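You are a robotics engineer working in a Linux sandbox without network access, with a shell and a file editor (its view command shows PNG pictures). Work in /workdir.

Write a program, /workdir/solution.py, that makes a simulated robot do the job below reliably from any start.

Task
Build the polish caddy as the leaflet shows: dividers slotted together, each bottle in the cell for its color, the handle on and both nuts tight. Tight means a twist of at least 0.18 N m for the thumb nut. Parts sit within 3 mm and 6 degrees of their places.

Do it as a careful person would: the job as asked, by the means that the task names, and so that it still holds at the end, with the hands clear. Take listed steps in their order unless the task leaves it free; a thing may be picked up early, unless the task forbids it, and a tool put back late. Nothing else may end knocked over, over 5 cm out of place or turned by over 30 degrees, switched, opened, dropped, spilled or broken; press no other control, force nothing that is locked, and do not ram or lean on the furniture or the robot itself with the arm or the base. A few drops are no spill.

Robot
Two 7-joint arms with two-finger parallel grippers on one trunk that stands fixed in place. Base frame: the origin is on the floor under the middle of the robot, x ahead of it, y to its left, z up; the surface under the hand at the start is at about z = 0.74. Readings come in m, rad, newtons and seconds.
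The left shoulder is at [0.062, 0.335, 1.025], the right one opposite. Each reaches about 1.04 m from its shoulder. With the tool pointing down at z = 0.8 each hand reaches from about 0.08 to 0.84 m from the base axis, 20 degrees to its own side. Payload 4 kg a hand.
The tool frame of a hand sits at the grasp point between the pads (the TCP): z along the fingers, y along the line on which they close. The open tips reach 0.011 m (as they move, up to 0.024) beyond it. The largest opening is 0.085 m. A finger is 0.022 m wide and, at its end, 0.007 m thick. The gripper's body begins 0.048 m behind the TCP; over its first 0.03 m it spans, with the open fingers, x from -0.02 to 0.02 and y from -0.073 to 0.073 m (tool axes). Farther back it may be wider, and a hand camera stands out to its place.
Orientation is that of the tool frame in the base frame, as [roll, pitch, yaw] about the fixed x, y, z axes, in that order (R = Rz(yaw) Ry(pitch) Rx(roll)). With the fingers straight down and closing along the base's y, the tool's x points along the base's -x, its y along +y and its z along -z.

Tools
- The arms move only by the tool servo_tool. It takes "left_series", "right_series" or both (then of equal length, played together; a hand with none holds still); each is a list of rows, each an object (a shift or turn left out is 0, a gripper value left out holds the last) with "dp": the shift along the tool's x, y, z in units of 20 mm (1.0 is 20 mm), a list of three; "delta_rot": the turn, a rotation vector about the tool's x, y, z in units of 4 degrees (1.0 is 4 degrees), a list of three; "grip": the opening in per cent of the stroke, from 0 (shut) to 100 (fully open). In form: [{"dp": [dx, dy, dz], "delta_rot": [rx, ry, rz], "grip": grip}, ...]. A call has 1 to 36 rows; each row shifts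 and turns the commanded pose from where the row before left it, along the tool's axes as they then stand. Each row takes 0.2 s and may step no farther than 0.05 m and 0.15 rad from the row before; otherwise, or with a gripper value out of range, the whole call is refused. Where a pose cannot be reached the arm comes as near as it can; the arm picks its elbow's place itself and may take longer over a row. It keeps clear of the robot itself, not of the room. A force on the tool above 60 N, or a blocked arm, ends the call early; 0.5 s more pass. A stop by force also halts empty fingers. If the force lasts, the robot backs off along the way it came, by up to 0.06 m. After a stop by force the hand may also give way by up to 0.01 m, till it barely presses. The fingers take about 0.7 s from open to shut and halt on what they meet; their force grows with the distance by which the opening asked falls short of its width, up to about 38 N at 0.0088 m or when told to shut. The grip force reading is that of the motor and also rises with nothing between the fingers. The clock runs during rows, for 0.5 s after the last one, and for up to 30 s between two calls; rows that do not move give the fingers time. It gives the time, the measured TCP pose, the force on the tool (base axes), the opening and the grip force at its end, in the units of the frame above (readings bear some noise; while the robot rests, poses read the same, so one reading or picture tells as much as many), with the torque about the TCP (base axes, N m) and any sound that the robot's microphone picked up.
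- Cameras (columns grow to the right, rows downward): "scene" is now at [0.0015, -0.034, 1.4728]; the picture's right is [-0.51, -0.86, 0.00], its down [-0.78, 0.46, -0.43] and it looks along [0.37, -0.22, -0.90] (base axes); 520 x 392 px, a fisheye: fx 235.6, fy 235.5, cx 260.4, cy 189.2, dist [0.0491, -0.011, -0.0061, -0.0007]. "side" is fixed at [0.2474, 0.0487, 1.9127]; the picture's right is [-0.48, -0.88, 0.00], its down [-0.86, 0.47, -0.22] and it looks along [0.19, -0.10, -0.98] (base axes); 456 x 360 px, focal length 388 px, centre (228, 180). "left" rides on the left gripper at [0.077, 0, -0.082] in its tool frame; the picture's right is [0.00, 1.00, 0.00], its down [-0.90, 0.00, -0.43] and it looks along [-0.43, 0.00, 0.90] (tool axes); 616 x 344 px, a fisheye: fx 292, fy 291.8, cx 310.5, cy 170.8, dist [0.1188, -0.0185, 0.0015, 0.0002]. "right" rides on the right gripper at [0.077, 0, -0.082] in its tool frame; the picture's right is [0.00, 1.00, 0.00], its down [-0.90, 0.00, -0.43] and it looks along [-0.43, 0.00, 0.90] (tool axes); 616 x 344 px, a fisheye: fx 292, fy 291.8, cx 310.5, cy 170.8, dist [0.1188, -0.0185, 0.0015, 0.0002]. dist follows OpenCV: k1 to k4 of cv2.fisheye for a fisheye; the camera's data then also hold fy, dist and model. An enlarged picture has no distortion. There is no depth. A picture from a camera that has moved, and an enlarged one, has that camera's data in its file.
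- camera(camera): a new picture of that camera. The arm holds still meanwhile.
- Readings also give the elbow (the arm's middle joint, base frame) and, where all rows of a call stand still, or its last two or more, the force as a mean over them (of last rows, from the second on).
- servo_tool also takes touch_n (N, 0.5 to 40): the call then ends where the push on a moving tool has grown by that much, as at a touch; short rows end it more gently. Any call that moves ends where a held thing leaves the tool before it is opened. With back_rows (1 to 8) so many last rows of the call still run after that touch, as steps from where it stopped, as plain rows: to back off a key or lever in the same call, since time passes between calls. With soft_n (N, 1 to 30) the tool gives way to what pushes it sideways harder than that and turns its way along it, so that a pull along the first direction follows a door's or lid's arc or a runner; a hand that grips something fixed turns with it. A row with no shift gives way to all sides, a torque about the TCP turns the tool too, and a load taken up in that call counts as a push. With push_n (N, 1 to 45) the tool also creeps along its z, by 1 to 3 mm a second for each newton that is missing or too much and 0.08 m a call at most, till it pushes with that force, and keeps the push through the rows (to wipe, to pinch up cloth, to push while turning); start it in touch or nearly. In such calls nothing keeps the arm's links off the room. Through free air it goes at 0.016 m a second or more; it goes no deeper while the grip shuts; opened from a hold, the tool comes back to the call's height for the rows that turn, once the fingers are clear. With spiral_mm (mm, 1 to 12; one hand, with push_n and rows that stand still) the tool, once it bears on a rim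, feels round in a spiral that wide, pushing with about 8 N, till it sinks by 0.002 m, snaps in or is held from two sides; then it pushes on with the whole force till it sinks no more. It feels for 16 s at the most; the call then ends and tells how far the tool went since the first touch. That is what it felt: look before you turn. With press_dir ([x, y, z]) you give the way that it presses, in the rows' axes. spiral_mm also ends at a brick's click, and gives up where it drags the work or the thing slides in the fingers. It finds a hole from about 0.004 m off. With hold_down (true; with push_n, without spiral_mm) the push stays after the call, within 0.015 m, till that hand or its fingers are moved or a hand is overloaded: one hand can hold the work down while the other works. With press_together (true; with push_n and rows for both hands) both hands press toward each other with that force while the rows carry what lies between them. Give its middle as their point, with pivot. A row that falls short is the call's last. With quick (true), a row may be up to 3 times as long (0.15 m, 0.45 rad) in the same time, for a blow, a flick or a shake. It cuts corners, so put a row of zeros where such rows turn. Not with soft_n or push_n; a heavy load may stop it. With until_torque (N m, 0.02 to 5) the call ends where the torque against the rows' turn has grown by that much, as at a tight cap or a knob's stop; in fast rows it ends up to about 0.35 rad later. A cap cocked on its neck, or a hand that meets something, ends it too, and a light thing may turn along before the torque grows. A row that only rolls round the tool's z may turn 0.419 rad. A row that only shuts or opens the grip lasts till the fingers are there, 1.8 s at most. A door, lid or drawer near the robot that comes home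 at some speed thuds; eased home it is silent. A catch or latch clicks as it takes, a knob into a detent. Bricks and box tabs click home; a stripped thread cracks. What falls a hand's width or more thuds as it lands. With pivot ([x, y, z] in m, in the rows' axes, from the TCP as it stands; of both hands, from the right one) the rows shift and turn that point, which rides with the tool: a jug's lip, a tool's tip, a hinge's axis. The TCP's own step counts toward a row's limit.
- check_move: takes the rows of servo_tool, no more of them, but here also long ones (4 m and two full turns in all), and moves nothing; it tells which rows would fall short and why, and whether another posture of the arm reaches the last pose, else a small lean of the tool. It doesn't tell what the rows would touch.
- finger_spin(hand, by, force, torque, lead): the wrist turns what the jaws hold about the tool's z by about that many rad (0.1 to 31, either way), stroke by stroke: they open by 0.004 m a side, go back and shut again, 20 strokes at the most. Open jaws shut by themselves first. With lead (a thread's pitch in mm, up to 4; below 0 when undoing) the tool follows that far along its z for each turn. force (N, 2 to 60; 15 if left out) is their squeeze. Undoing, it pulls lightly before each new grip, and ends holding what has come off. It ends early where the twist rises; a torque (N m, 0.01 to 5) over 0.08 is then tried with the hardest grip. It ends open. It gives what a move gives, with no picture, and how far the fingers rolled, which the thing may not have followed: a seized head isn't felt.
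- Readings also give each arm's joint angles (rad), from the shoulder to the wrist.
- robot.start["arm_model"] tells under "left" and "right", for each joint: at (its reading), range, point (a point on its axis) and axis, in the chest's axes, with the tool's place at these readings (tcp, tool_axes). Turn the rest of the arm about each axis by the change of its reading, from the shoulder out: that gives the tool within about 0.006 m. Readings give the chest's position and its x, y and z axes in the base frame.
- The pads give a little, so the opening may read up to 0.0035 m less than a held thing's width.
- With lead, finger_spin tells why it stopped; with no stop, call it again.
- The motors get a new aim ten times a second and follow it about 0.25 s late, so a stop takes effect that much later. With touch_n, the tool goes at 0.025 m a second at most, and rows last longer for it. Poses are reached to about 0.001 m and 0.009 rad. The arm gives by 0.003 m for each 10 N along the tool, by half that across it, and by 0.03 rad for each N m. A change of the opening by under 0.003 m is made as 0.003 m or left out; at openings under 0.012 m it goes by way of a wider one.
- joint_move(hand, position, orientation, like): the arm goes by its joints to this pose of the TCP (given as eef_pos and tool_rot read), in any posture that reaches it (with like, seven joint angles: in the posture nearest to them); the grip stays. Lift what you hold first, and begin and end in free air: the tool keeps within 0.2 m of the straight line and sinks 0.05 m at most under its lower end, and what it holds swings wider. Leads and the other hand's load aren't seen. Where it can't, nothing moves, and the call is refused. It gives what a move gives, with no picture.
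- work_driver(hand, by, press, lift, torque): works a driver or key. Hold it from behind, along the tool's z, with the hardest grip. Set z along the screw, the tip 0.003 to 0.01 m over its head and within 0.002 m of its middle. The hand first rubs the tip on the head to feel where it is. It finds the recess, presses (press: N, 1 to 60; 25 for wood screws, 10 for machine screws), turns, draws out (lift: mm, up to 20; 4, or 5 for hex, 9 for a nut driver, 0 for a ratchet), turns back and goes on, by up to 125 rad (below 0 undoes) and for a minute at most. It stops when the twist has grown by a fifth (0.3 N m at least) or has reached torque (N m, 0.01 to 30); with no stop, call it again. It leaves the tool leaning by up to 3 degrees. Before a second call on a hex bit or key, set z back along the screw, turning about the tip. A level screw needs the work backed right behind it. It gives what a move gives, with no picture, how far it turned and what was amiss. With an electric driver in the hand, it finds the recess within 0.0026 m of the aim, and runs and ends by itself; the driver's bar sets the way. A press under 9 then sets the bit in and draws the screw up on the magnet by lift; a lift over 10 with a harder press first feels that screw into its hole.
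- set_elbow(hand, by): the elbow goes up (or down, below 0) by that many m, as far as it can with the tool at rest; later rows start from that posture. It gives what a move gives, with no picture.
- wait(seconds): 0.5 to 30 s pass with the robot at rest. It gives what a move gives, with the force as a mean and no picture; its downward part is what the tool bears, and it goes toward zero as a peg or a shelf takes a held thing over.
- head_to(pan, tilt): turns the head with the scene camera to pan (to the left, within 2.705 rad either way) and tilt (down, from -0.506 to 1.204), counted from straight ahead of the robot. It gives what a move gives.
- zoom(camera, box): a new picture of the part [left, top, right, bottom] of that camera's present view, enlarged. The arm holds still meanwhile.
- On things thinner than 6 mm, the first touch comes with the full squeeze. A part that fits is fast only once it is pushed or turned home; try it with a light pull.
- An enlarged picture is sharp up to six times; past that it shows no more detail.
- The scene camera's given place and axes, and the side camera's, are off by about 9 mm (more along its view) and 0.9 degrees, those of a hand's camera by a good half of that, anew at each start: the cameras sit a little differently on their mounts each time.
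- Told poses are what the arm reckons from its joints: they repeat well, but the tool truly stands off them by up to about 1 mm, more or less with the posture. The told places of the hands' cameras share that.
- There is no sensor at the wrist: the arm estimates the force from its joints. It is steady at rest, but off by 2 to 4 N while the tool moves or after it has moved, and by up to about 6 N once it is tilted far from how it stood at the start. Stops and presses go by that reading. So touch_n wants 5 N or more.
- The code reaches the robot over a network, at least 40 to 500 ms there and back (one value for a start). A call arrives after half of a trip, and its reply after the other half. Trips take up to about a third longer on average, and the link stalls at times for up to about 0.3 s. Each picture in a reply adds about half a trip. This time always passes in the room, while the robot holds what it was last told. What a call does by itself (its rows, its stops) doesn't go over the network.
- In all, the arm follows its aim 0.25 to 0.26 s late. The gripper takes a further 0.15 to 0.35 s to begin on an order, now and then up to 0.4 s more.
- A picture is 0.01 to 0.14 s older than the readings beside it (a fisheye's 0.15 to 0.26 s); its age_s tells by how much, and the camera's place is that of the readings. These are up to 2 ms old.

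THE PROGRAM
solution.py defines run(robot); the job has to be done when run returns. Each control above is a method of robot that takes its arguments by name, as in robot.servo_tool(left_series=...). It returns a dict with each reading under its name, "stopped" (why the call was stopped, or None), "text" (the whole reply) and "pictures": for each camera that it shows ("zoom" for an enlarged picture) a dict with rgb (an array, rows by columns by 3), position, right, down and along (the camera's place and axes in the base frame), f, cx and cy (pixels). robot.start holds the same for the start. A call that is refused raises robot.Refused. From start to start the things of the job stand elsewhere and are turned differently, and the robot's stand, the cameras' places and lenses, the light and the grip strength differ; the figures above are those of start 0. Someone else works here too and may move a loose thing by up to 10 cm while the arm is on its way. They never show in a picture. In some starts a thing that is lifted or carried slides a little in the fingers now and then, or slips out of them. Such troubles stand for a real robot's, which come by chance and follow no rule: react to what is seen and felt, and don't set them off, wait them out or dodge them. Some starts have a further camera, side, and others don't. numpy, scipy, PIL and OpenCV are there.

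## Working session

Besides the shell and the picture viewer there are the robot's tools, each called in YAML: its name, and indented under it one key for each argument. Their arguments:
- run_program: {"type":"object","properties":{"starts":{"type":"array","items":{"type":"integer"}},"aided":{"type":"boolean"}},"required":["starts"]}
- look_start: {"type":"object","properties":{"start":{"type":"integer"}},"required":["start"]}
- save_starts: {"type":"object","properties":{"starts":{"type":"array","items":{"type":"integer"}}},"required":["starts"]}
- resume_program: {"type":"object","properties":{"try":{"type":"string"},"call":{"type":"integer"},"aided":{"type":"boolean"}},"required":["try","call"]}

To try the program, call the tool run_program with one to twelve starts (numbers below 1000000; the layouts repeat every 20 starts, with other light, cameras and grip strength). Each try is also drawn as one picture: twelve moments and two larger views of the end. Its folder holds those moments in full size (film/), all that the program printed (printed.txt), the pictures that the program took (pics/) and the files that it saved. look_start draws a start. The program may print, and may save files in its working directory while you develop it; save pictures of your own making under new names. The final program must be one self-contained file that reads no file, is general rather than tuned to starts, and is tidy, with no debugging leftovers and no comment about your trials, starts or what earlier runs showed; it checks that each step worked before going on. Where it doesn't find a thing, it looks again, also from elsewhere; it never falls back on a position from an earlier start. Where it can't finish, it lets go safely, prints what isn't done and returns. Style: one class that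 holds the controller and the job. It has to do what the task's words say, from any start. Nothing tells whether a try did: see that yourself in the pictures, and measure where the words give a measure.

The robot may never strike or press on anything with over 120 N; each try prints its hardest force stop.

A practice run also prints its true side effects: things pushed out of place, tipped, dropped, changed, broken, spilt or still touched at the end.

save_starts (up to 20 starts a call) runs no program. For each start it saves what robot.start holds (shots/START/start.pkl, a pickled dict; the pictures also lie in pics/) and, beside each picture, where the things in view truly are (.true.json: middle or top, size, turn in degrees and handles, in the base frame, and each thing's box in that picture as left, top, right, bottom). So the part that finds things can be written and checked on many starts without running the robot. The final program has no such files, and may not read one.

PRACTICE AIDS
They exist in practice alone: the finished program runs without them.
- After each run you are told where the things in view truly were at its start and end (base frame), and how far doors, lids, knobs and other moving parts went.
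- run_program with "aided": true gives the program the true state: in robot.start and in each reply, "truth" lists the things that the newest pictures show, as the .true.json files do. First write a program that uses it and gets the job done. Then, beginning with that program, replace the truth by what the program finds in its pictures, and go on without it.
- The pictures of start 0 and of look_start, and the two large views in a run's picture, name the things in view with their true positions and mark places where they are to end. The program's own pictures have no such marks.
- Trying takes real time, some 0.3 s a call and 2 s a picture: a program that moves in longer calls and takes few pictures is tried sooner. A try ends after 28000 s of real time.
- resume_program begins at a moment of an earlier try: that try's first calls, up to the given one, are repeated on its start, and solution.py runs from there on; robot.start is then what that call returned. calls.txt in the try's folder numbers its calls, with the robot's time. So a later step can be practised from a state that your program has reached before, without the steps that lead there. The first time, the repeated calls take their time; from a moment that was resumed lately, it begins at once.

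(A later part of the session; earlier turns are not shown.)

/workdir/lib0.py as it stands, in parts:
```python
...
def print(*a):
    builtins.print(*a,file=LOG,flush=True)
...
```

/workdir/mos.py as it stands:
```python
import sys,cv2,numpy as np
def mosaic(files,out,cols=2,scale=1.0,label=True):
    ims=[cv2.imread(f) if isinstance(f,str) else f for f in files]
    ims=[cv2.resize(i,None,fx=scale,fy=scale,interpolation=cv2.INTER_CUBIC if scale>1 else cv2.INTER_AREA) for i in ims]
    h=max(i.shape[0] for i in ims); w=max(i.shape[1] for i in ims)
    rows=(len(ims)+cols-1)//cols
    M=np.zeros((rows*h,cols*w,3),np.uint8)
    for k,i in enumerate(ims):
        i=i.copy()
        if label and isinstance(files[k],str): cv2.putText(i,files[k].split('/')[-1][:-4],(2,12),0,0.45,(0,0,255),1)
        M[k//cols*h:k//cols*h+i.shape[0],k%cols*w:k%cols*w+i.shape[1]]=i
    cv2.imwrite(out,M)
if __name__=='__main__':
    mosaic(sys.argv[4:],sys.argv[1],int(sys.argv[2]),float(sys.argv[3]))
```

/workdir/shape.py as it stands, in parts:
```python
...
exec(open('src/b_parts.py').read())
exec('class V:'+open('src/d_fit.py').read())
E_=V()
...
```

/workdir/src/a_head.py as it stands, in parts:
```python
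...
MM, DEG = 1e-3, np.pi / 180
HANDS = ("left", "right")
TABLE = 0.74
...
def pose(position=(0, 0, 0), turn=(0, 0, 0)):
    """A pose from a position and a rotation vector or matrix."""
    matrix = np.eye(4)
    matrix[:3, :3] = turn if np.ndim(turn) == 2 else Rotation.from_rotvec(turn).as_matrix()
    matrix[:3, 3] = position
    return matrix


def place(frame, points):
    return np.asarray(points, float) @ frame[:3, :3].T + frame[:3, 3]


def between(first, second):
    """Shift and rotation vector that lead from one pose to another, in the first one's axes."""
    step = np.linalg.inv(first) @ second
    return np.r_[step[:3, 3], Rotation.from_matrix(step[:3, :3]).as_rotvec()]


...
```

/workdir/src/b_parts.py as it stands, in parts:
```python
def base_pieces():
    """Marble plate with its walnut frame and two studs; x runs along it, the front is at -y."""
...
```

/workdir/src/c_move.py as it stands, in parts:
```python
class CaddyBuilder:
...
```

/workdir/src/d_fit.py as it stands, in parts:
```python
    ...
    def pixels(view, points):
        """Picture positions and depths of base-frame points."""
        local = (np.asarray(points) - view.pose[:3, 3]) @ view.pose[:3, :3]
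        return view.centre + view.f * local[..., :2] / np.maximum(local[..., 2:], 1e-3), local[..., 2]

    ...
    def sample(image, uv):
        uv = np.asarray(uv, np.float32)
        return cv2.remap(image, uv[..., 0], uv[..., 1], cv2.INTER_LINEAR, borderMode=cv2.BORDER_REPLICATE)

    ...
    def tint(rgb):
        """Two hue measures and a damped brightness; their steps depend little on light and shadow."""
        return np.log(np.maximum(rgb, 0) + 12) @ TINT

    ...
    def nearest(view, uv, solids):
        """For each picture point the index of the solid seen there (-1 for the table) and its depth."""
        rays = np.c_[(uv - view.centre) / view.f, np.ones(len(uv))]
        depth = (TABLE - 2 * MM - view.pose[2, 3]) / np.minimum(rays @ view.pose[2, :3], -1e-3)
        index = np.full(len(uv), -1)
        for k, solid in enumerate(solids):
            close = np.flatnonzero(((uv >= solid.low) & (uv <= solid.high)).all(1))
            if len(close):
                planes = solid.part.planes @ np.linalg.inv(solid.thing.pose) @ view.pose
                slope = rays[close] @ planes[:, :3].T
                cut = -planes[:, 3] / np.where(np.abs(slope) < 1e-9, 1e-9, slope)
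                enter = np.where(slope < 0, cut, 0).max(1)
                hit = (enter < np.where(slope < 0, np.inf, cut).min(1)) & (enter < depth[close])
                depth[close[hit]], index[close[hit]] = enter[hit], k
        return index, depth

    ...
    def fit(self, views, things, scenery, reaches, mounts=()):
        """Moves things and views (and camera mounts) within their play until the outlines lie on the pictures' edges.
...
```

run_program:
  starts: [13,14,15,16,17,18,19]
  aided: true

```text
start 13: the program ran to its end; ended at 61 s after 27 calls; force stops 0; side effects: none; picture: runs/016_start13/film.png
truly, at the start (base frame, m): caddy base middle [0.55, -0.028, 0.759], turned 89.0 degrees; long divider middle [0.597, 0.29, 0.767], turned -104.0 degrees; short divider middle [0.562, 0.359, 0.767], turned -104.0 degrees; short divider middle [0.534, 0.246, 0.767], turned -104.0 degrees; short divider middle [0.513, 0.371, 0.767], turned -104.0 degrees; short divider middle [0.486, 0.258, 0.767], turned -104.0 degrees; gel polish bottle middle [0.372, -0.473, 0.778], turned -90.0 degrees; gel polish bottle middle [0.549, -0.48, 0.778], turned 139.0 degrees; gel polish bottle middle [0.355, -0.235, 0.778], turned 59.0 degrees; gel polish bottle middle [0.434, -0.106, 0.778], turned -174.0 degrees; gel polish bottle middle [0.526, -0.285, 0.778], turned 111.0 degrees; gel polish bottle middle [0.409, -0.568, 0.778], turned 69.0 degrees; gel polish bottle middle [0.741, -0.138, 0.778], turned -152.0 degrees; gel polish bottle middle [0.463, -0.3, 0.778], turned -55.0 degrees; gel polish bottle middle [0.519, -0.41, 0.778], turned -111.0 degrees; gel polish bottle middle [0.725, -0.059, 0.778], turned -175.0 degrees
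truly, at the end (base frame, m): caddy base middle [0.55, -0.028, 0.759], turned 89.0 degrees; long divider middle [0.597, 0.29, 0.767], turned -104.0 degrees; short divider middle [0.562, 0.359, 0.767], turned -104.0 degrees; short divider middle [0.534, 0.246, 0.767], turned -104.0 degrees; short divider middle [0.513, 0.371, 0.767], turned -104.0 degrees; short divider middle [0.486, 0.258, 0.767], turned -104.0 degrees; gel polish bottle middle [0.372, -0.473, 0.778], turned -90.0 degrees; gel polish bottle middle [0.549, -0.48, 0.778], turned 139.0 degrees; gel polish bottle middle [0.355, -0.235, 0.778], turned 59.0 degrees; gel polish bottle middle [0.434, -0.106, 0.778], turned -174.0 degrees; gel polish bottle middle [0.526, -0.285, 0.778], turned 111.0 degrees; gel polish bottle middle [0.409, -0.568, 0.778], turned 69.0 degrees; gel polish bottle middle [0.741, -0.138, 0.778], turned -152.0 degrees; gel polish bottle middle [0.463, -0.3, 0.778], turned -55.0 degrees; gel polish bottle middle [0.519, -0.41, 0.778], turned -111.0 degrees; gel polish bottle middle [0.725, -0.059, 0.778], turned -175.0 degrees

start 14: the program ran to its end; ended at 61 s after 27 calls; force stops 0; side effects: none; picture: runs/016_start14/film.png
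truly, at the start (base frame, m): caddy base middle [0.365, -0.032, 0.759], turned 88.0 degrees; long divider middle [0.427, 0.279, 0.767], turned -95.0 degrees; short divider middle [0.382, 0.341, 0.767], turned -95.0 degrees; short divider middle [0.373, 0.225, 0.767], turned -95.0 degrees; short divider middle [0.332, 0.345, 0.767], turned -95.0 degrees; short divider middle [0.323, 0.23, 0.767], turned -95.0 degrees; gel polish bottle middle [0.438, -0.321, 0.778], turned -104.0 degrees; gel polish bottle middle [0.411, -0.609, 0.778], turned 171.0 degrees; gel polish bottle middle [0.327, -0.513, 0.778], turned -46.0 degrees; gel polish bottle middle [0.607, -0.194, 0.778], turned 75.0 degrees; gel polish bottle middle [0.293, -0.39, 0.778], turned 25.0 degrees; gel polish bottle middle [0.304, -0.259, 0.778], turned 120.0 degrees; gel polish bottle middle [0.476, 0.1, 0.778], turned -55.0 degrees; gel polish bottle middle [0.243, -0.152, 0.778], turned -57.0 degrees; gel polish bottle middle [0.438, -0.416, 0.778], turned -19.0 degrees; gel polish bottle middle [0.472, -0.181, 0.778], turned -55.0 degrees
truly, at the end (base frame, m): caddy base middle [0.365, -0.032, 0.759], turned 88.0 degrees; long divider middle [0.427, 0.279, 0.767], turned -95.0 degrees; short divider middle [0.382, 0.341, 0.767], turned -95.0 degrees; short divider middle [0.373, 0.225, 0.767], turned -95.0 degrees; short divider middle [0.332, 0.345, 0.767], turned -95.0 degrees; short divider middle [0.323, 0.23, 0.767], turned -95.0 degrees; gel polish bottle middle [0.438, -0.321, 0.778], turned -104.0 degrees; gel polish bottle middle [0.411, -0.609, 0.778], turned 171.0 degrees; gel polish bottle middle [0.327, -0.513, 0.778], turned -46.0 degrees; gel polish bottle middle [0.607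, -0.194, 0.778], turned 75.0 degrees; gel polish bottle middle [0.293, -0.39, 0.778], turned 25.0 degrees; gel polish bottle middle [0.304, -0.259, 0.778], turned 120.0 degrees; gel polish bottle middle [0.476, 0.1, 0.778], turned -55.0 degrees; gel polish bottle middle [0.243, -0.152, 0.778], turned -57.0 degrees; gel polish bottle middle [0.438, -0.416, 0.778], turned -19.0 degrees; gel polish bottle middle [0.472, -0.181, 0.778], turned -55.0 degrees

start 15: the program ran to its end; ended at 56 s after 26 calls; force stops 0; side effects: none; picture: runs/016_start15/film.png
truly, at the start (base frame, m): caddy base middle [0.421, -0.163, 0.759], turned -86.0 degrees; long divider middle [0.436, 0.181, 0.767], turned -109.0 degrees; short divider middle [0.407, 0.252, 0.767], turned -109.0 degrees; short divider middle [0.37, 0.142, 0.767], turned -109.0 degrees; short divider middle [0.36, 0.268, 0.767], turned -109.0 degrees; short divider middle [0.322, 0.158, 0.767], turned -109.0 degrees; gel polish bottle middle [0.288, -0.44, 0.778], turned 45.0 degrees; gel polish bottle middle [0.379, -0.709, 0.778], turned -168.0 degrees; gel polish bottle middle [0.327, -0.159, 0.778], turned -78.0 degrees; gel polish bottle middle [0.287, -0.223, 0.778], turned 33.0 degrees; gel polish bottle middle [0.468, -0.388, 0.778], turned 109.0 degrees; gel polish bottle middle [0.315, -0.356, 0.778], turned 72.0 degrees; gel polish bottle middle [0.509, -0.492, 0.778], turned -50.0 degrees; gel polish bottle middle [0.537, -0.375, 0.778], turned 75.0 degrees; gel polish bottle middle [0.406, -0.396, 0.778], turned 71.0 degrees; gel polish bottle middle [0.48, -0.621, 0.778], turned -6.0 degrees
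truly, at the end (base frame, m): caddy base middle [0.421, -0.163, 0.759], turned -86.0 degrees; long divider middle [0.436, 0.181, 0.767], turned -109.0 degrees; short divider middle [0.407, 0.252, 0.767], turned -109.0 degrees; short divider middle [0.37, 0.142, 0.767], turned -109.0 degrees; short divider middle [0.36, 0.268, 0.767], turned -109.0 degrees; short divider middle [0.322, 0.158, 0.767], turned -109.0 degrees; gel polish bottle middle [0.288, -0.44, 0.778], turned 45.0 degrees; gel polish bottle middle [0.379, -0.709, 0.778], turned -168.0 degrees; gel polish bottle middle [0.327, -0.159, 0.778], turned -78.0 degrees; gel polish bottle middle [0.287, -0.223, 0.778], turned 33.0 degrees; gel polish bottle middle [0.468, -0.388, 0.778], turned 109.0 degrees; gel polish bottle middle [0.315, -0.356, 0.778], turned 72.0 degrees; gel polish bottle middle [0.509, -0.492, 0.778], turned -50.0 degrees; gel polish bottle middle [0.537, -0.375, 0.778], turned 75.0 degrees; gel polish bottle middle [0.406, -0.396, 0.778], turned 71.0 degrees; gel polish bottle middle [0.48, -0.621, 0.778], turned -6.0 degrees

start 16: the program ran to its end; ended at 58 s after 27 calls; force stops 0; side effects: none; picture: runs/016_start16/film.png
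truly, at the start (base frame, m): caddy base middle [0.503, -0.129, 0.759], turned 90.0 degrees; long divider middle [0.642, 0.248, 0.767], turned -91.0 degrees; short divider middle [0.593, 0.307, 0.767], turned -91.0 degrees; short divider middle [0.592, 0.191, 0.767], turned -91.0 degrees; short divider middle [0.543, 0.307, 0.767], turned -91.0 degrees; short divider middle [0.542, 0.191, 0.767], turned -91.0 degrees; gel polish bottle middle [0.601, -0.321, 0.778], turned -63.0 degrees; gel polish bottle middle [0.399, -0.187, 0.778], turned -3.0 degrees; gel polish bottle middle [0.453, -0.553, 0.778], turned 139.0 degrees; gel polish bottle middle [0.647, -0.534, 0.778], turned -98.0 degrees; gel polish bottle middle [0.619, -0.196, 0.778], turned 2.0 degrees; gel polish bottle middle [0.515, -0.466, 0.778], turned 86.0 degrees; gel polish bottle middle [0.773, -0.168, 0.778], turned 162.0 degrees; gel polish bottle middle [0.539, -0.404, 0.778], turned -160.0 degrees; gel polish bottle middle [0.686, -0.446, 0.778], turned -45.0 degrees; gel polish bottle middle [0.461, -0.397, 0.778], turned 57.0 degrees
truly, at the end (base frame, m): caddy base middle [0.503, -0.129, 0.759], turned 90.0 degrees; long divider middle [0.642, 0.248, 0.767], turned -91.0 degrees; short divider middle [0.593, 0.307, 0.767], turned -91.0 degrees; short divider middle [0.592, 0.191, 0.767], turned -91.0 degrees; short divider middle [0.543, 0.307, 0.767], turned -91.0 degrees; short divider middle [0.542, 0.191, 0.767], turned -91.0 degrees; gel polish bottle middle [0.601, -0.321, 0.778], turned -63.0 degrees; gel polish bottle middle [0.399, -0.187, 0.778], turned -3.0 degrees; gel polish bottle middle [0.453, -0.553, 0.778], turned 139.0 degrees; gel polish bottle middle [0.647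, -0.534, 0.778], turned -98.0 degrees; gel polish bottle middle [0.619, -0.196, 0.778], turned 2.0 degrees; gel polish bottle middle [0.515, -0.466, 0.778], turned 86.0 degrees; gel polish bottle middle [0.773, -0.168, 0.778], turned 162.0 degrees; gel polish bottle middle [0.539, -0.404, 0.778], turned -160.0 degrees; gel polish bottle middle [0.686, -0.446, 0.778], turned -45.0 degrees; gel polish bottle middle [0.461, -0.397, 0.778], turned 57.0 degrees

start 17: the program ran to its end; ended at 62 s after 27 calls; force stops 0; side effects: none; picture: runs/016_start17/film.png
truly, at the start (base frame, m): caddy base middle [0.403, -0.104, 0.759], turned -95.0 degrees; long divider middle [0.591, 0.248, 0.767], turned -92.0 degrees; short divider middle [0.543, 0.308, 0.767], turned -92.0 degrees; short divider middle [0.539, 0.192, 0.767], turned -92.0 degrees; short divider middle [0.493, 0.309, 0.767], turned -92.0 degrees; short divider middle [0.489, 0.193, 0.767], turned -92.0 degrees; gel polish bottle middle [0.506, -0.264, 0.778], turned 171.0 degrees; gel polish bottle middle [0.723, -0.235, 0.778], turned -74.0 degrees; gel polish bottle middle [0.431, -0.417, 0.778], turned -121.0 degrees; gel polish bottle middle [0.655, -0.357, 0.778], turned 13.0 degrees; gel polish bottle middle [0.55, -0.079, 0.778], turned 111.0 degrees; gel polish bottle middle [0.544, -0.624, 0.778], turned 129.0 degrees; gel polish bottle middle [0.738, -0.098, 0.778], turned 152.0 degrees; gel polish bottle middle [0.552, -0.393, 0.778], turned -173.0 degrees; gel polish bottle middle [0.527, -0.164, 0.778], turned -67.0 degrees; gel polish bottle middle [0.543, -0.009, 0.778], turned 4.0 degrees
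truly, at the end (base frame, m): caddy base middle [0.403, -0.104, 0.759], turned -95.0 degrees; long divider middle [0.591, 0.248, 0.767], turned -92.0 degrees; short divider middle [0.543, 0.308, 0.767], turned -92.0 degrees; short divider middle [0.539, 0.192, 0.767], turned -92.0 degrees; short divider middle [0.493, 0.309, 0.767], turned -92.0 degrees; short divider middle [0.489, 0.193, 0.767], turned -92.0 degrees; gel polish bottle middle [0.506, -0.264, 0.778], turned 171.0 degrees; gel polish bottle middle [0.723, -0.235, 0.778], turned -74.0 degrees; gel polish bottle middle [0.431, -0.417, 0.778], turned -121.0 degrees; gel polish bottle middle [0.655, -0.357, 0.778], turned 13.0 degrees; gel polish bottle middle [0.55, -0.079, 0.778], turned 111.0 degrees; gel polish bottle middle [0.544, -0.624, 0.778], turned 129.0 degrees; gel polish bottle middle [0.738, -0.098, 0.778], turned 152.0 degrees; gel polish bottle middle [0.552, -0.393, 0.778], turned -173.0 degrees; gel polish bottle middle [0.527, -0.164, 0.778], turned -67.0 degrees; gel polish bottle middle [0.543, -0.009, 0.778], turned 4.0 degrees

start 18: the program ran to its end; ended at 56 s after 27 calls; force stops 0; side effects: none; picture: runs/016_start18/film.png
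truly, at the start (base frame, m): caddy base middle [0.528, -0.132, 0.759], turned 84.0 degrees; long divider middle [0.533, 0.262, 0.767], turned -81.0 degrees; short divider middle [0.475, 0.311, 0.767], turned -81.0 degrees; short divider middle [0.493, 0.196, 0.767], turned -81.0 degrees; short divider middle [0.425, 0.303, 0.767], turned -81.0 degrees; short divider middle [0.443, 0.189, 0.767], turned -81.0 degrees; gel polish bottle middle [0.387, -0.452, 0.778], turned 97.0 degrees; gel polish bottle middle [0.682, -0.41, 0.778], turned -1.0 degrees; gel polish bottle middle [0.337, -0.3, 0.778], turned -4.0 degrees; gel polish bottle middle [0.522, -0.61, 0.778], turned 63.0 degrees; gel polish bottle middle [0.398, -0.347, 0.778], turned 149.0 degrees; gel polish bottle middle [0.502, -0.457, 0.778], turned 126.0 degrees; gel polish bottle middle [0.391, 0.018, 0.778], turned 31.0 degrees; gel polish bottle middle [0.371, -0.237, 0.778], turned -173.0 degrees; gel polish bottle middle [0.566, -0.401, 0.778], turned 75.0 degrees; gel polish bottle middle [0.511, -0.542, 0.778], turned -58.0 degrees
truly, at the end (base frame, m): caddy base middle [0.528, -0.132, 0.759], turned 84.0 degrees; long divider middle [0.533, 0.262, 0.767], turned -81.0 degrees; short divider middle [0.475, 0.311, 0.767], turned -81.0 degrees; short divider middle [0.493, 0.196, 0.767], turned -81.0 degrees; short divider middle [0.425, 0.303, 0.767], turned -81.0 degrees; short divider middle [0.443, 0.189, 0.767], turned -81.0 degrees; gel polish bottle middle [0.387, -0.452, 0.778], turned 97.0 degrees; gel polish bottle middle [0.682, -0.41, 0.778], turned -1.0 degrees; gel polish bottle middle [0.337, -0.3, 0.778], turned -4.0 degrees; gel polish bottle middle [0.522, -0.61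, 0.778], turned 63.0 degrees; gel polish bottle middle [0.398, -0.347, 0.778], turned 149.0 degrees; gel polish bottle middle [0.502, -0.457, 0.778], turned 126.0 degrees; gel polish bottle middle [0.391, 0.018, 0.778], turned 31.0 degrees; gel polish bottle middle [0.371, -0.237, 0.778], turned -173.0 degrees; gel polish bottle middle [0.566, -0.401, 0.778], turned 75.0 degrees; gel polish bottle middle [0.511, -0.542, 0.778], turned -58.0 degrees

start 19: the program ran to its end; ended at 54 s after 26 calls; force stops 0; side effects: none; picture: runs/016_start19/film.png
truly, at the start (base frame, m): caddy base middle [0.524, -0.142, 0.759], turned -94.0 degrees; long divider middle [0.511, 0.18, 0.767], turned -94.0 degrees; short divider middle [0.466, 0.242, 0.767], turned -94.0 degrees; short divider middle [0.457, 0.126, 0.767], turned -94.0 degrees; short divider middle [0.416, 0.245, 0.767], turned -94.0 degrees; short divider middle [0.407, 0.129, 0.767], turned -94.0 degrees; gel polish bottle middle [0.448, -0.366, 0.778], turned -163.0 degrees; gel polish bottle middle [0.569, -0.464, 0.778], turned 90.0 degrees; gel polish bottle middle [0.398, -0.264, 0.778], turned -94.0 degrees; gel polish bottle middle [0.346, -0.454, 0.778], turned 121.0 degrees; gel polish bottle middle [0.651, -0.508, 0.778], turned -118.0 degrees; gel polish bottle middle [0.458, -0.488, 0.778], turned -132.0 degrees; gel polish bottle middle [0.693, -0.374, 0.778], turned 8.0 degrees; gel polish bottle middle [0.488, -0.623, 0.778], turned -8.0 degrees; gel polish bottle middle [0.376, -0.319, 0.778], turned 0.0 degrees; gel polish bottle middle [0.372, -0.524, 0.778], turned -149.0 degrees
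truly, at the end (base frame, m): caddy base middle [0.524, -0.142, 0.759], turned -94.0 degrees; long divider middle [0.511, 0.18, 0.767], turned -94.0 degrees; short divider middle [0.466, 0.242, 0.767], turned -94.0 degrees; short divider middle [0.457, 0.126, 0.767], turned -94.0 degrees; short divider middle [0.416, 0.245, 0.767], turned -94.0 degrees; short divider middle [0.407, 0.129, 0.767], turned -94.0 degrees; gel polish bottle middle [0.448, -0.366, 0.778], turned -163.0 degrees; gel polish bottle middle [0.569, -0.464, 0.778], turned 90.0 degrees; gel polish bottle middle [0.398, -0.264, 0.778], turned -94.0 degrees; gel polish bottle middle [0.346, -0.454, 0.778], turned 121.0 degrees; gel polish bottle middle [0.651, -0.508, 0.778], turned -118.0 degrees; gel polish bottle middle [0.458, -0.488, 0.778], turned -132.0 degrees; gel polish bottle middle [0.693, -0.374, 0.778], turned 8.0 degrees; gel polish bottle middle [0.488, -0.623, 0.778], turned -8.0 degrees; gel polish bottle middle [0.376, -0.319, 0.778], turned 0.0 degrees; gel polish bottle middle [0.372, -0.524, 0.778], turned -149.0 degrees
```

```bash
cd /workdir && mkdir -p data && ln -sfn ../runs/014_start0 data/0; for i in $(seq 1 12); do ln -sfn ../runs/015_start$i data/$i; done; for i in $(seq 13 19); do ln -sfn ../runs/016_start$i data/$i; done
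grep -h False data/*/log.txt | head; python3 - <<'EOF'
import cv2
from mos import mosaic
ims=[cv2.imread(f'data/{i}/03_leaflet.png')[90:450,40:500] for i in range(1,20)]
mosaic(ims,'v/a.png',5,0.8)
EOF
```

```text
(no output)
```

View /workdir/v/a.png

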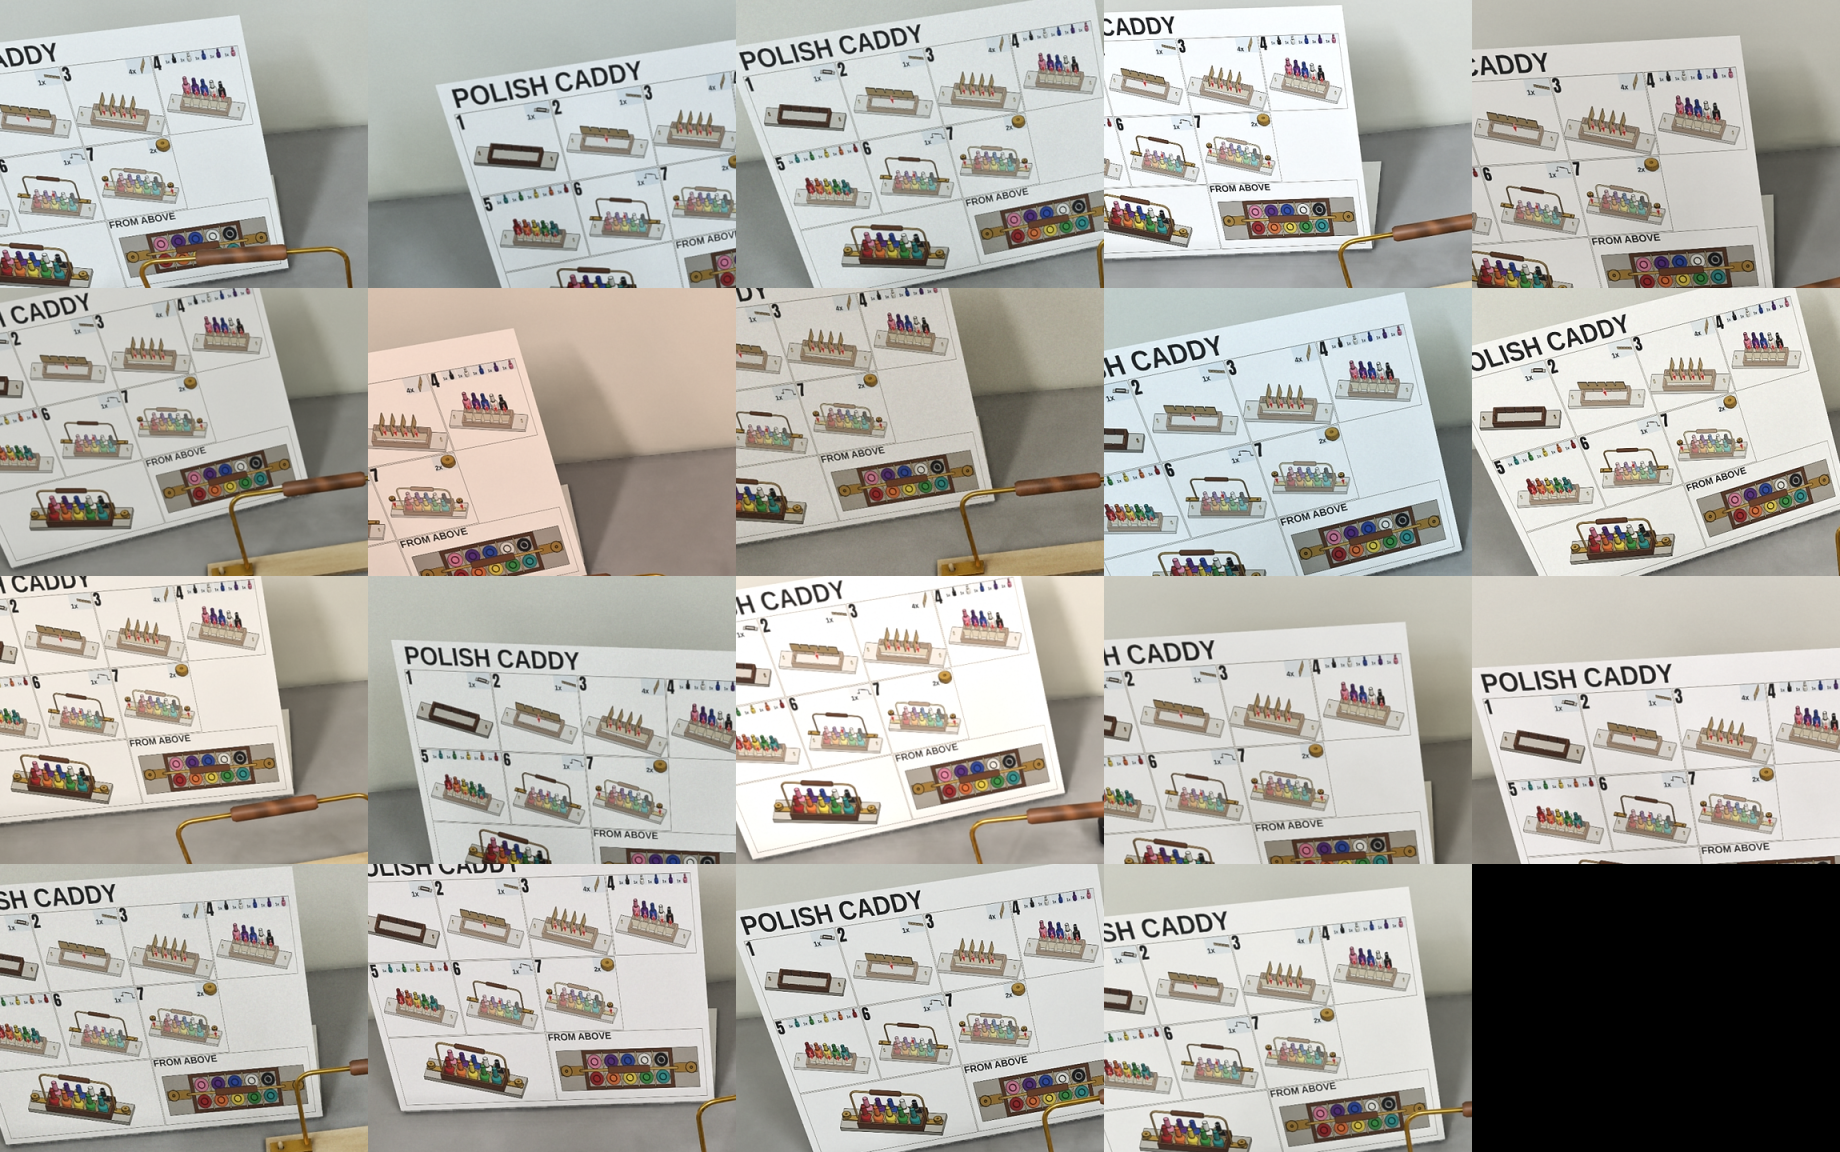

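```bash
cd /workdir && cat > off.py <<'EOF'
# offline harness on the survey data
import pickle,sys,glob,time
from mos import mosaic
src=''.join(open(f).read() for f in sorted(glob.glob('/workdir/src/[a-y]_*.py')))
exec(compile(src,'built','exec'))
np.set_printoptions(precision=2,suppress=True,linewidth=200)
def load(i):
    V,truth,mounts,lenses,shoulders=pickle.load(open(f'data/{i}/views.pkl','rb'))
    c=CaddyBuilder.__new__(CaddyBuilder); c.things={}; c.held={}; c.mounts=mounts; c.lenses=lenses; c.shoulders=shoulders
    T=[]
    for t in truth:
        if not any(t['centre']==u['centre'] for u in T): T.append(t)
    return c,V,T
def draw(c,v,things,scale=1,colour=(0,255,0)):
    im=np.ascontiguousarray(v.rgb[:,:,::-1]).copy()
    if scale!=1: im=cv2.resize(im,None,fx=scale,fy=scale,interpolation=cv2.INTER_CUBIC)
    for t in things:
        for p in t.pieces:
            uv,d=c.pixels(v,place(t.pose,p.points))
            if d.min()<0.01 or np.abs(uv).max()>5e3: continue
            h=cv2.convexHull(((uv+.5)*scale-.5).astype(np.float32))
            cv2.polylines(im,[np.round(h*16).astype(np.int32)],True,colour,1,cv2.LINE_AA,4)
    return im
def ray(v,uv): return v.pose[:3,:3]@np.r_[(np.array(uv)-v.centre)/v.f,1]
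def onz(v,uv,z): d=ray(v,uv); o=v.pose[:3,3]; return o+d*(z-o[2])/d[2]
def tri(*obs):
    A=np.zeros((3,3)); b=np.zeros(3)
    for v,uv in obs:
        d=ray(v,uv); d/=np.linalg.norm(d); M=np.eye(3)-np.outer(d,d); A+=M; b+=M@v.pose[:3,3]
    return np.linalg.solve(A,b)
EOF
cat > u1.py <<'EOF'
from off import *
import off
off.COLOURS=dict(table=(140,140,140),marble=(200,200,200),walnut=(110,70,50),birch=(175,145,105),beech=(190,160,115),brass=(150,105,25),robot=(30,30,30))
B=base_pieces()
for i in range(20):
    c,V,T=load(i); b=[t for t in T if t['name']=='caddy base'][0]
    base=Record(pieces=B,pose=pose((*b['centre'][:2],TABLE),(0,0,b['yaw']*DEG)),play=np.array([.02,.02,0,0,0,.1]))
    M={h:Record(pose=np.eye(4),play=np.repeat([6*MM,0.01],3)) for h in HANDS}
    cal=[v for v in V if v.tag.startswith('cal')]
    for v in cal: v.mount=M[v.name]; v.play=np.repeat([0.5*MM,1.5e-3],3)
    t0=time.time(); c.fit(cal,[base],[],np.array([16,10,6,3,1.5,0.8])*MM,list(M.values())); m1=base.match; t1=time.time()-t0
    M['scene']=Record(pose=np.eye(4),play=np.repeat([9*MM,0.015],3))
    sv=[v for v in V if v.tag=='base']; sv[0].mount=M['scene']; base.play=np.zeros(6)
    c.fit(sv,[base],[],np.array([30,20,12,6,3,1.5,1])*MM,[M['scene']])
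    for v in V:
        if not v.tag.startswith('cal') and v.tag!='base': v.pose=v.pose@M[v.name].pose
    print(i,f'{m1:.2f} {base.match:.2f} {t1:.1f}s',((base.pose[:2,3]-b['centre'][:2])*1e3).round(1),*[(between(np.eye(4),m.pose)*1e3).round(0) for m in M.values()])
    pickle.dump((V,base.pose),open(f'v/cal_{i}.pkl','wb'))
EOF
python3 u1.py
```

```text
0 0.45 0.95 0.5s [-0.2 -0.7] [-1. -1.  0. -1.  3.  5.] [ 1.  2.  2. -2.  4. -5.] [  3.   7.   8.   2.  -5. -21.]
1 0.82 0.90 0.6s [0.5 0.3] [ 3. -2. 10.  1. -8. -4.] [ 0.  3. -0. -5.  4. -1.] [ 4. -1.  5.  0.  9.  3.]
2 0.78 0.90 0.6s [0.2 0.2] [-0. -2.  2. -3. -9. -8.] [ 0.  6. 11. -4. -0.  1.] [ -4.   2.   9.  -2.  -5. -10.]
3 0.53 0.89 0.5s [-0.4 -0.2] [-3.  0. -1. 10.  6. -5.] [-1.  0.  0.  1.  1.  6.] [-1.  3.  5.  2.  0.  4.]
4 0.85 0.91 0.5s [-0.   0.5] [-3. -2. -2.  7. -2.  3.] [-6. -0. -1.  6.  1.  4.] [ 0. -0. -4. 12. -2. 12.]
5 0.55 0.90 0.5s [-0. -0.] [ 1. -0. -1. -2. -6. -3.] [ 2. -0. -1.  2. -1. -1.] [ -1.   8.   1. -21.   4.   0.]
6 0.61 0.85 0.5s [ 1.5 -0.1] [-1.  2. -2.  1.  3.  3.] [-2. -1. -1.  4. -5.  2.] [-3.  3. 11. 19. -4. 10.]
7 0.87 0.93 0.5s [ 0.4 -0.6] [ -3.   1.   1.  -5. -11.   2.] [-1.  2. 10.  1.  6.  6.] [-4.  3. -4. 10. -6.  1.]
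8 0.83 0.89 0.5s [0.1 0.7] [-5. -4. -1. -6. -6.  7.] [ 4. -1.  4.  0.  5. -7.] [ 3.  3.  4. -7.  4. -8.]
9 0.88 0.83 0.5s [ 0.5 -0.1] [-2.  2.  3.  5. -3. -7.] [0. 0. 0. 0. 0. 0.] [ -5.  -5.  20. -13. -14.   6.]
10 0.42 0.91 0.5s [ 0.5 -0.5] [0. 0. 0. 0. 0. 0.] [-1.  2. -2.  5.  1. -1.] [ 1.  3. -5. -8. -9.  0.]
11 0.48 0.89 0.5s [0.7 0.2] [-1.  7.  0.  2. -1. -3.] [ 1.  1. -1.  5. -6. -3.] [  5.   0. -10.  -5.  -4.  -1.]
12 0.70 0.90 0.5s [0.4 0.6] [-1.  0. -2. -1. -4.  3.] [ 3.  7.  5.  0.  4. -3.] [  3.   2.  -2.  16. -10. -13.]
13 0.67 0.85 0.5s [1.8 1.1] [ 1. -3.  1.  9. 14. -6.] [ -2.  -4.   0.  15.  -0. -10.] [ -1.  -5.   0. -11.   4.  -6.]
14 0.23 0.91 0.5s [-0.1  0.2] [0. 0. 0. 0. 0. 0.] [ 1. -1. -2. -6. -3. -0.] [-2.  4. 11. -5.  4.  6.]
15 0.22 0.90 0.5s [0.9 0.1] [-0.  0. -3. -1. -3. -4.] [ 0.  1. -3.  0.  0.  3.] [ -1.  13.   0.   5. -10.  -4.]
16 0.52 0.92 0.5s [ 0.2 -0.1] [ 5. -1.  2. -6. -4.  5.] [-1.  0. -0.  1.  4. -1.] [-4.  3. -7. -5. -1. -7.]
17 0.44 0.91 0.5s [ 1.  -0.9] [ 0. -0. -1.  1. -1.  1.] [-2. -1. -2.  6.  9.  0.] [ 5. -1. 23. -9. -5.  8.]
18 0.84 0.46 0.5s [ 0.8 -0.1] [-3. -1. -1.  5. -0. -3.] [-0.  3.  4. -6. -2.  2.] [ -2.   1.   2. -13.  -7.  -2.]
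19 0.67 0.90 0.5s [ 0.1 -0.4] [ 1.  3.  3.  9.  2. -0.] [ 1.  2. -3.  6. -2.  2.] [-1.  8.  1.  7. 13.  0.]
```

```bash
cd /workdir && python3 - <<'EOF'
s=open('src/d_fit.py').read()
s=s.replace("hit = (enter < np.where(slope < 0, np.inf, cut).min(1)) & (enter < depth[close])","hit = (enter > 0.01) & (enter < np.minimum(np.where(slope < 0, np.inf, cut).min(1), depth[close]))")
open('src/d_fit.py','w').write(s)
EOF
python3 u1.py
```

```text
0 0.82 0.95 0.6s [-0.3 -0.5] [-2.  3. -8.  2. -8.  3.] [ 1.  2.  2. -2.  3. -5.] [  3.   7.   8.   2.  -5. -20.]
1 0.82 0.90 0.6s [0.5 0.3] [ 3. -2. 10.  1. -8. -4.] [ 0.  3. -0. -5.  4. -1.] [ 4. -1.  5.  0.  9.  3.]
2 0.78 0.90 0.6s [0.2 0.2] [-0. -2.  2. -3. -9. -8.] [ 0.  6. 11. -4. -0.  1.] [ -4.   2.   9.  -2.  -5. -10.]
3 0.81 0.89 0.6s [ 0.1 -0.2] [-3.  1. -1. 11.  6. -6.] [-4.  5. -2. -2.  6.  8.] [-1.  3.  5.  2. -0.  3.]
4 0.85 0.91 0.6s [-0.   0.5] [-3. -2. -2.  7. -2.  3.] [-6. -0. -1.  6.  1.  4.] [ 0. -0. -4. 12. -2. 12.]
5 0.75 0.90 0.6s [-0.4  0.3] [ 1. -0. -1. -2. -7. -1.] [ -0.  -3. -13.  -1.  12.   0.] [ -2.   9.   1. -22.   5.   3.]
6 0.84 0.85 0.5s [2.2 0.4] [-0.  1. -5. -5. -5.  7.] [-3. -1. -1.  5. -4.  2.] [-3.  2. 12. 19. -4. 10.]
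7 0.87 0.93 0.6s [ 0.4 -0.6] [ -3.   1.   1.  -5. -11.   2.] [-1.  2. 10.  1.  6.  6.] [-4.  3. -4. 10. -6.  1.]
8 0.83 0.89 0.5s [0.1 0.7] [-5. -4. -1. -6. -6.  7.] [ 4. -1.  4.  0.  5. -7.] [ 3.  3.  4. -7.  4. -8.]
9 0.81 0.83 0.6s [ 0.1 -0. ] [-2.  2.  3.  5. -3. -6.] [-1.  2. -3.  2. 10.  3.] [ -5.  -5.  19. -13. -13.   7.]
10 0.86 0.91 0.6s [ 1.2 -0.2] [-3.  4. -5.  9. 10. -7.] [-3. -2. -8.  4.  0.  0.] [ 0.  2. -5. -8. -8.  1.]
11 0.82 0.89 0.6s [0.3 0.2] [-0.  6. -0.  2. -3. -2.] [-5.  1. -3. -0.  1.  5.] [  4.   1. -11.  -5.  -3.   2.]
12 0.70 0.90 0.6s [0.4 0.6] [-1.  0. -2. -1. -4.  3.] [ 3.  7.  5.  0.  4. -3.] [  3.   2.  -2.  16. -10. -13.]
13 0.67 0.85 0.6s [1.8 1.1] [ 1. -3.  1.  9. 14. -6.] [ -2.  -4.   0.  15.  -0. -10.] [ -1.  -5.   0. -11.   4.  -6.]
14 0.83 0.91 0.6s [0.  0.6] [-1. -2. -5. -8.  3. -0.] [ -2.   5. -13.   1.  -4.   2.] [-3.  4. 11. -5.  5.  9.]
15 0.81 0.90 0.6s [-0.3 -0.5] [ -3.   2.  -4.  -4. -10.  -8.] [ 2. -1. -4. -7.  1.  9.] [-2. 13. -0.  5. -9. -1.]
16 0.82 0.92 0.6s [0.6 0.1] [ 5. -1.  2. -6. -4.  5.] [-8.  5. -2.  2. 11.  2.] [-5.  3. -7. -5. -1. -7.]
17 0.80 0.91 0.6s [ 0.3 -0.4] [  1.   5.  -8. -12.   4.   1.] [-2. -1. -2.  7.  7. -0.] [ 5. -0. 23. -9. -5.  8.]
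18 0.84 0.46 0.5s [ 0.8 -0.1] [-3. -1. -1.  5. -0. -3.] [-0.  3.  4. -6. -2.  2.] [ -2.   1.   2. -13.  -7.  -2.]
19 0.80 0.90 0.5s [-0.4 -0.5] [ 2.  3.  3.  9.  2. -0.] [ 2.  3. -3.  6. -2.  2.] [-1.  9.  0.  7. 13. -0.]
```

```bash
cd /workdir && cat > u2.py <<'EOF'
from off import *
import off
from scipy.cluster.vq import kmeans2
rows=[];tabs=[];st={k:[] for k in ('walnut','marble','birch','beech')}
for i in range(20):
    if i==18: continue
    c,_,T=load(i); V,bp=pickle.load(open(f'v/cal_{i}.pkl','rb'))
    for v in V:
        if v.tag not in ('scene','rest_left','rest_right'): continue
        g=np.stack(np.meshgrid(np.arange(0.25,0.8,0.01),np.arange(-0.6,0.5,0.01),[TABLE]),-1).reshape(-1,3)
        uv,d=c.pixels(v,g); ok=((uv>0)&(uv<v.rgb.shape[0]-1)).all(1)
        tab=np.median(c.sample(v.rgb,uv[ok][None])[0],0); tabs.append(tab)
        def col(P):
            uv,d=c.pixels(v,P)
            if not ((uv>0)&(uv<v.rgb.shape[0]-1)).all(): return None
            return np.median(c.sample(v.rgb,uv[None])[0],0)/tab*140
        for t in T:
            if 'bottle' in t['name']:
                x,y=t['centre'][:2]; P=np.array([(x+a,y+b,TABLE+z) for z in (.015,.025,.033,.06,.07) for a in (-.003,.003) for b in (-.003,.003)])
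                q=col(P)
                if q is not None: rows.append(q)
            if 'divider' in t['name']:
                F=pose(t['centre'],(0,0,t['yaw']*DEG)); q=col(place(F,[(a,0,z) for a in np.linspace(-.035,.035,9) for z in (.005,.012)]))
                if q is not None: st['birch'].append(q)
            if 'long' in t['name']:
                F=pose(t['centre'],(0,0,t['yaw']*DEG)); q=col(place(F,[(a,-.114,-.019) for a in np.linspace(-.1,.1,9)]))
                if q is not None: st['beech'].append(q)
        q=col(place(bp,[(a,b,.038) for a in np.linspace(-.1,.1,9) for b in (-.044,.044)]))
        if q is not None: st['walnut'].append(q)
        q=col(place(bp,[(a,b,.014) for a in (-.16,-.135,.135,.16) for b in (-.03,-.015,.015,.03)]))
        if q is not None: st['marble'].append(q)
rows=np.array(rows); print('table',np.percentile(tabs,[2,50,98],axis=0))
for k,q in st.items(): print(k,np.median(q,0),'sd tint',c.tint(np.array(q)).std(0))
init=np.array([(220,110,160),(80,25,130),(30,70,190),(210,210,210),(15,15,15),(170,25,35),(220,110,40),(210,190,50),(50,150,50),(40,150,160)],float)
L=np.log(rows+12); lab=((L[:,None]-np.log(init+12))**2).sum(2).argmin(1)
for k,n in enumerate('pink purple blue white black red orange yellow green teal'.split()):
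    q=rows[lab==k]; print(n,len(q),np.median(q,0).round(),'tint',c.tint(np.median(q,0)),'mad',np.median(np.abs(c.tint(q)-c.tint(np.median(q,0))),0)*1.48)
print(c.tint(np.array([140.,140,140])))
c,_,T=load(8); V,bp=pickle.load(open('v/cal_8.pkl','rb'))
mosaic([np.ascontiguousarray(v.rgb[:,:,::-1]) for v in V if v.tag in('leaflet','rest_left','rest_right')]+[V[0].rgb[:,:,::-1].copy()],'v/a.png',2,1)
EOF
python3 u2.py
```

```text
table [[127.88 129.88 117.88]
 [148.   146.   140.  ]
 [181.12 173.84 168.48]]
walnut [95.03 66.34 50.21] sd tint [0.12 0.01 0.02]
marble [187.35 188.57 195.07] sd tint [0.05 0.01 0.03]
birch [159.01 138.71 101.01] sd tint [0.1  0.02 0.04]
beech [162.26 146.14 119.27] sd tint [0.08 0.01 0.03]
pink 65 [181. 118. 153.] tint [ 0.16 -0.32  1.22] mad [0.04 0.06 0.03]
purple 71 [ 74.  35. 116.] tint [-0.4  -0.8   1.05] mad [0.06 0.06 0.03]
blue 72 [ 35.  62. 151.] tint [-1.25 -0.17  1.06] mad [0.08 0.03 0.03]
white 66 [197. 196. 203.] tint [-0.03 -0.02  1.28] mad [0.04 0.01 0.02]
black 64 [19. 18. 18.] tint [ 0.01 -0.04  0.82] mad [0.06 0.02 0.05]
red 65 [137.  30.  31.] tint [ 1.24 -0.65  1.  ] mad [0.05 0.04 0.04]
orange 66 [178.  97.  45.] tint [1.21 0.05 1.12] mad [0.08 0.05 0.03]
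yellow 66 [193. 174.  67.] tint [0.96 0.38 1.19] mad [0.08 0.04 0.03]
green 69 [ 52. 128.  59.] tint [-0.11  0.73  1.07] mad [0.05 0.05 0.04]
teal 67 [ 38. 135. 141.] tint [-1.12  0.52  1.11] mad [0.09 0.04 0.03]
[0.   0.   1.21]
```

View /workdir/v/a.png

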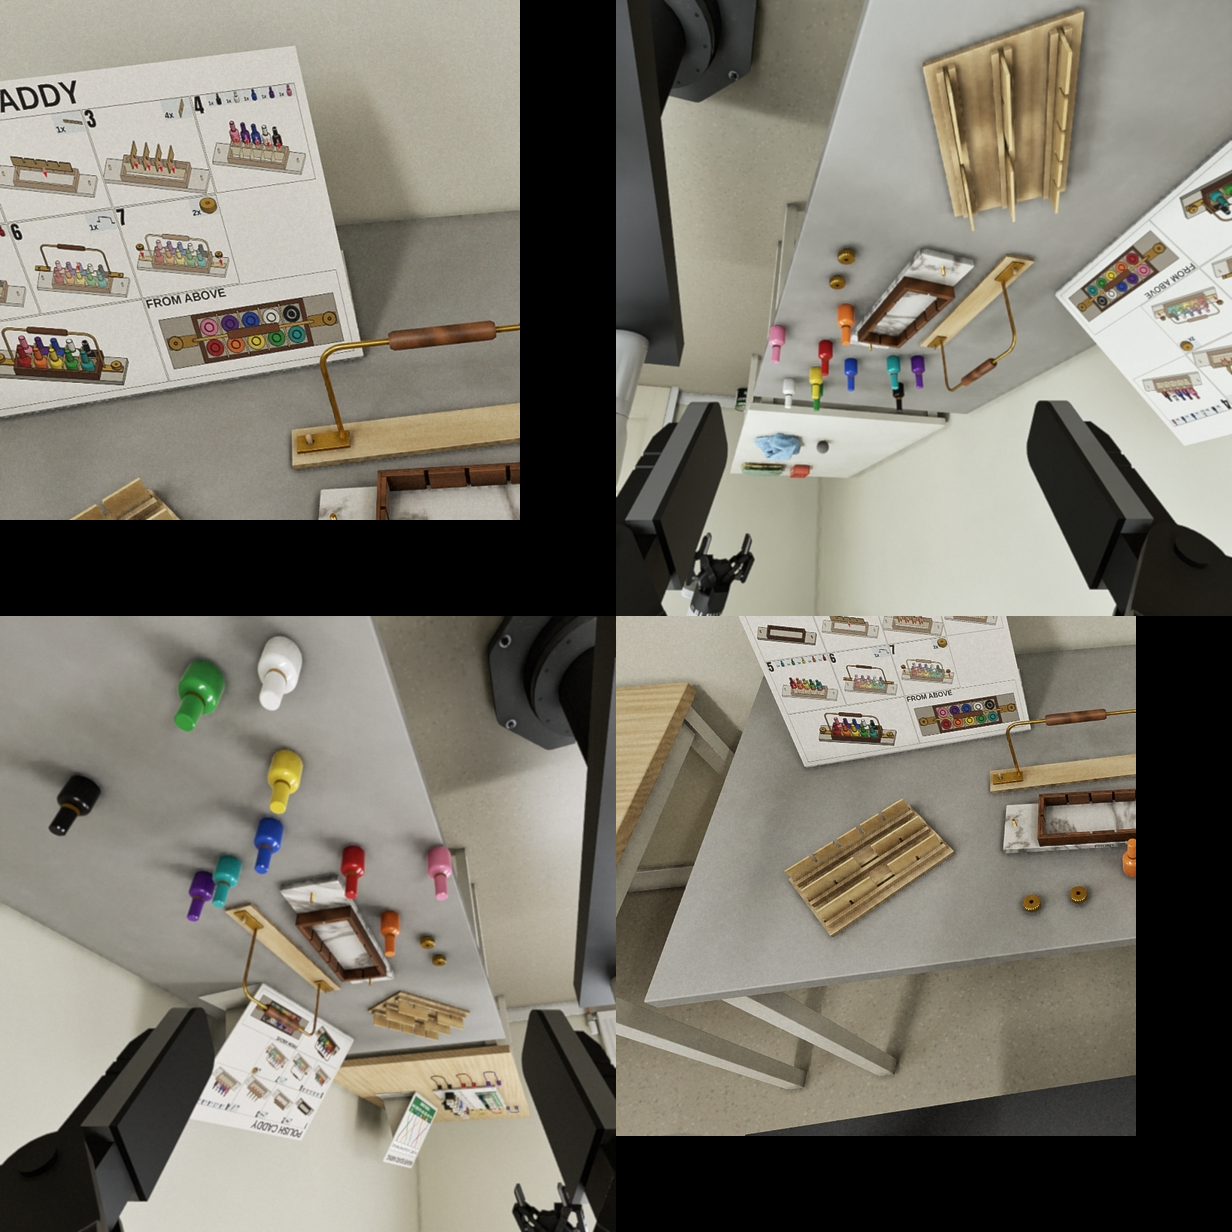

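```bash
cd /workdir && cat > u3.py <<'EOF'
from off import *
np.set_printoptions(precision=3)
V,bp=pickle.load(open('v/cal_8.pkl','rb')); g={v.tag:v for v in V}; s=V[0]
TR=tri((g['leaflet'],(296,46)),(g['rest_left'],(571,446)))
BR=tri((g['leaflet'],(364,355)),(g['rest_left'],(441,293)),(g['rest_right'],(263,368)))
BL=tri((s,(189,151)),(g['rest_right'],(354,424)))
print(TR,BR,BL,np.linalg.norm(TR-BR),np.linalg.norm(BL-BR),np.degrees(np.arcsin((TR-BR)[2]/np.linalg.norm(TR-BR))))
c,_,T=load(8)
for v,uv in ((s,(416,286)),(s,(462,278)),(g['rest_left'],(230,256)),(g['rest_right'],(427,326))):
    print(np.median(v.rgb[uv[1]-5:uv[1]+6,uv[0]-5:uv[0]+6].reshape(-1,3),0),np.median(v.rgb[uv[1]-25:uv[1]-15,uv[0]-5:uv[0]+6].reshape(-1,3),0))
EOF
python3 u3.py
```

```text
[0.985 0.106 1.006] [0.834 0.092 0.744] [0.787 0.508 0.745] 0.30213998671830355 0.41884735332830925 59.9570255960774
[125.  86.  22.] [134. 131. 121.]
[118.  79.  19.] [139. 134. 125.]
[116.  83.  23.] [154. 154. 146.]
[116.  85.  27.] [158. 153. 146.]
```

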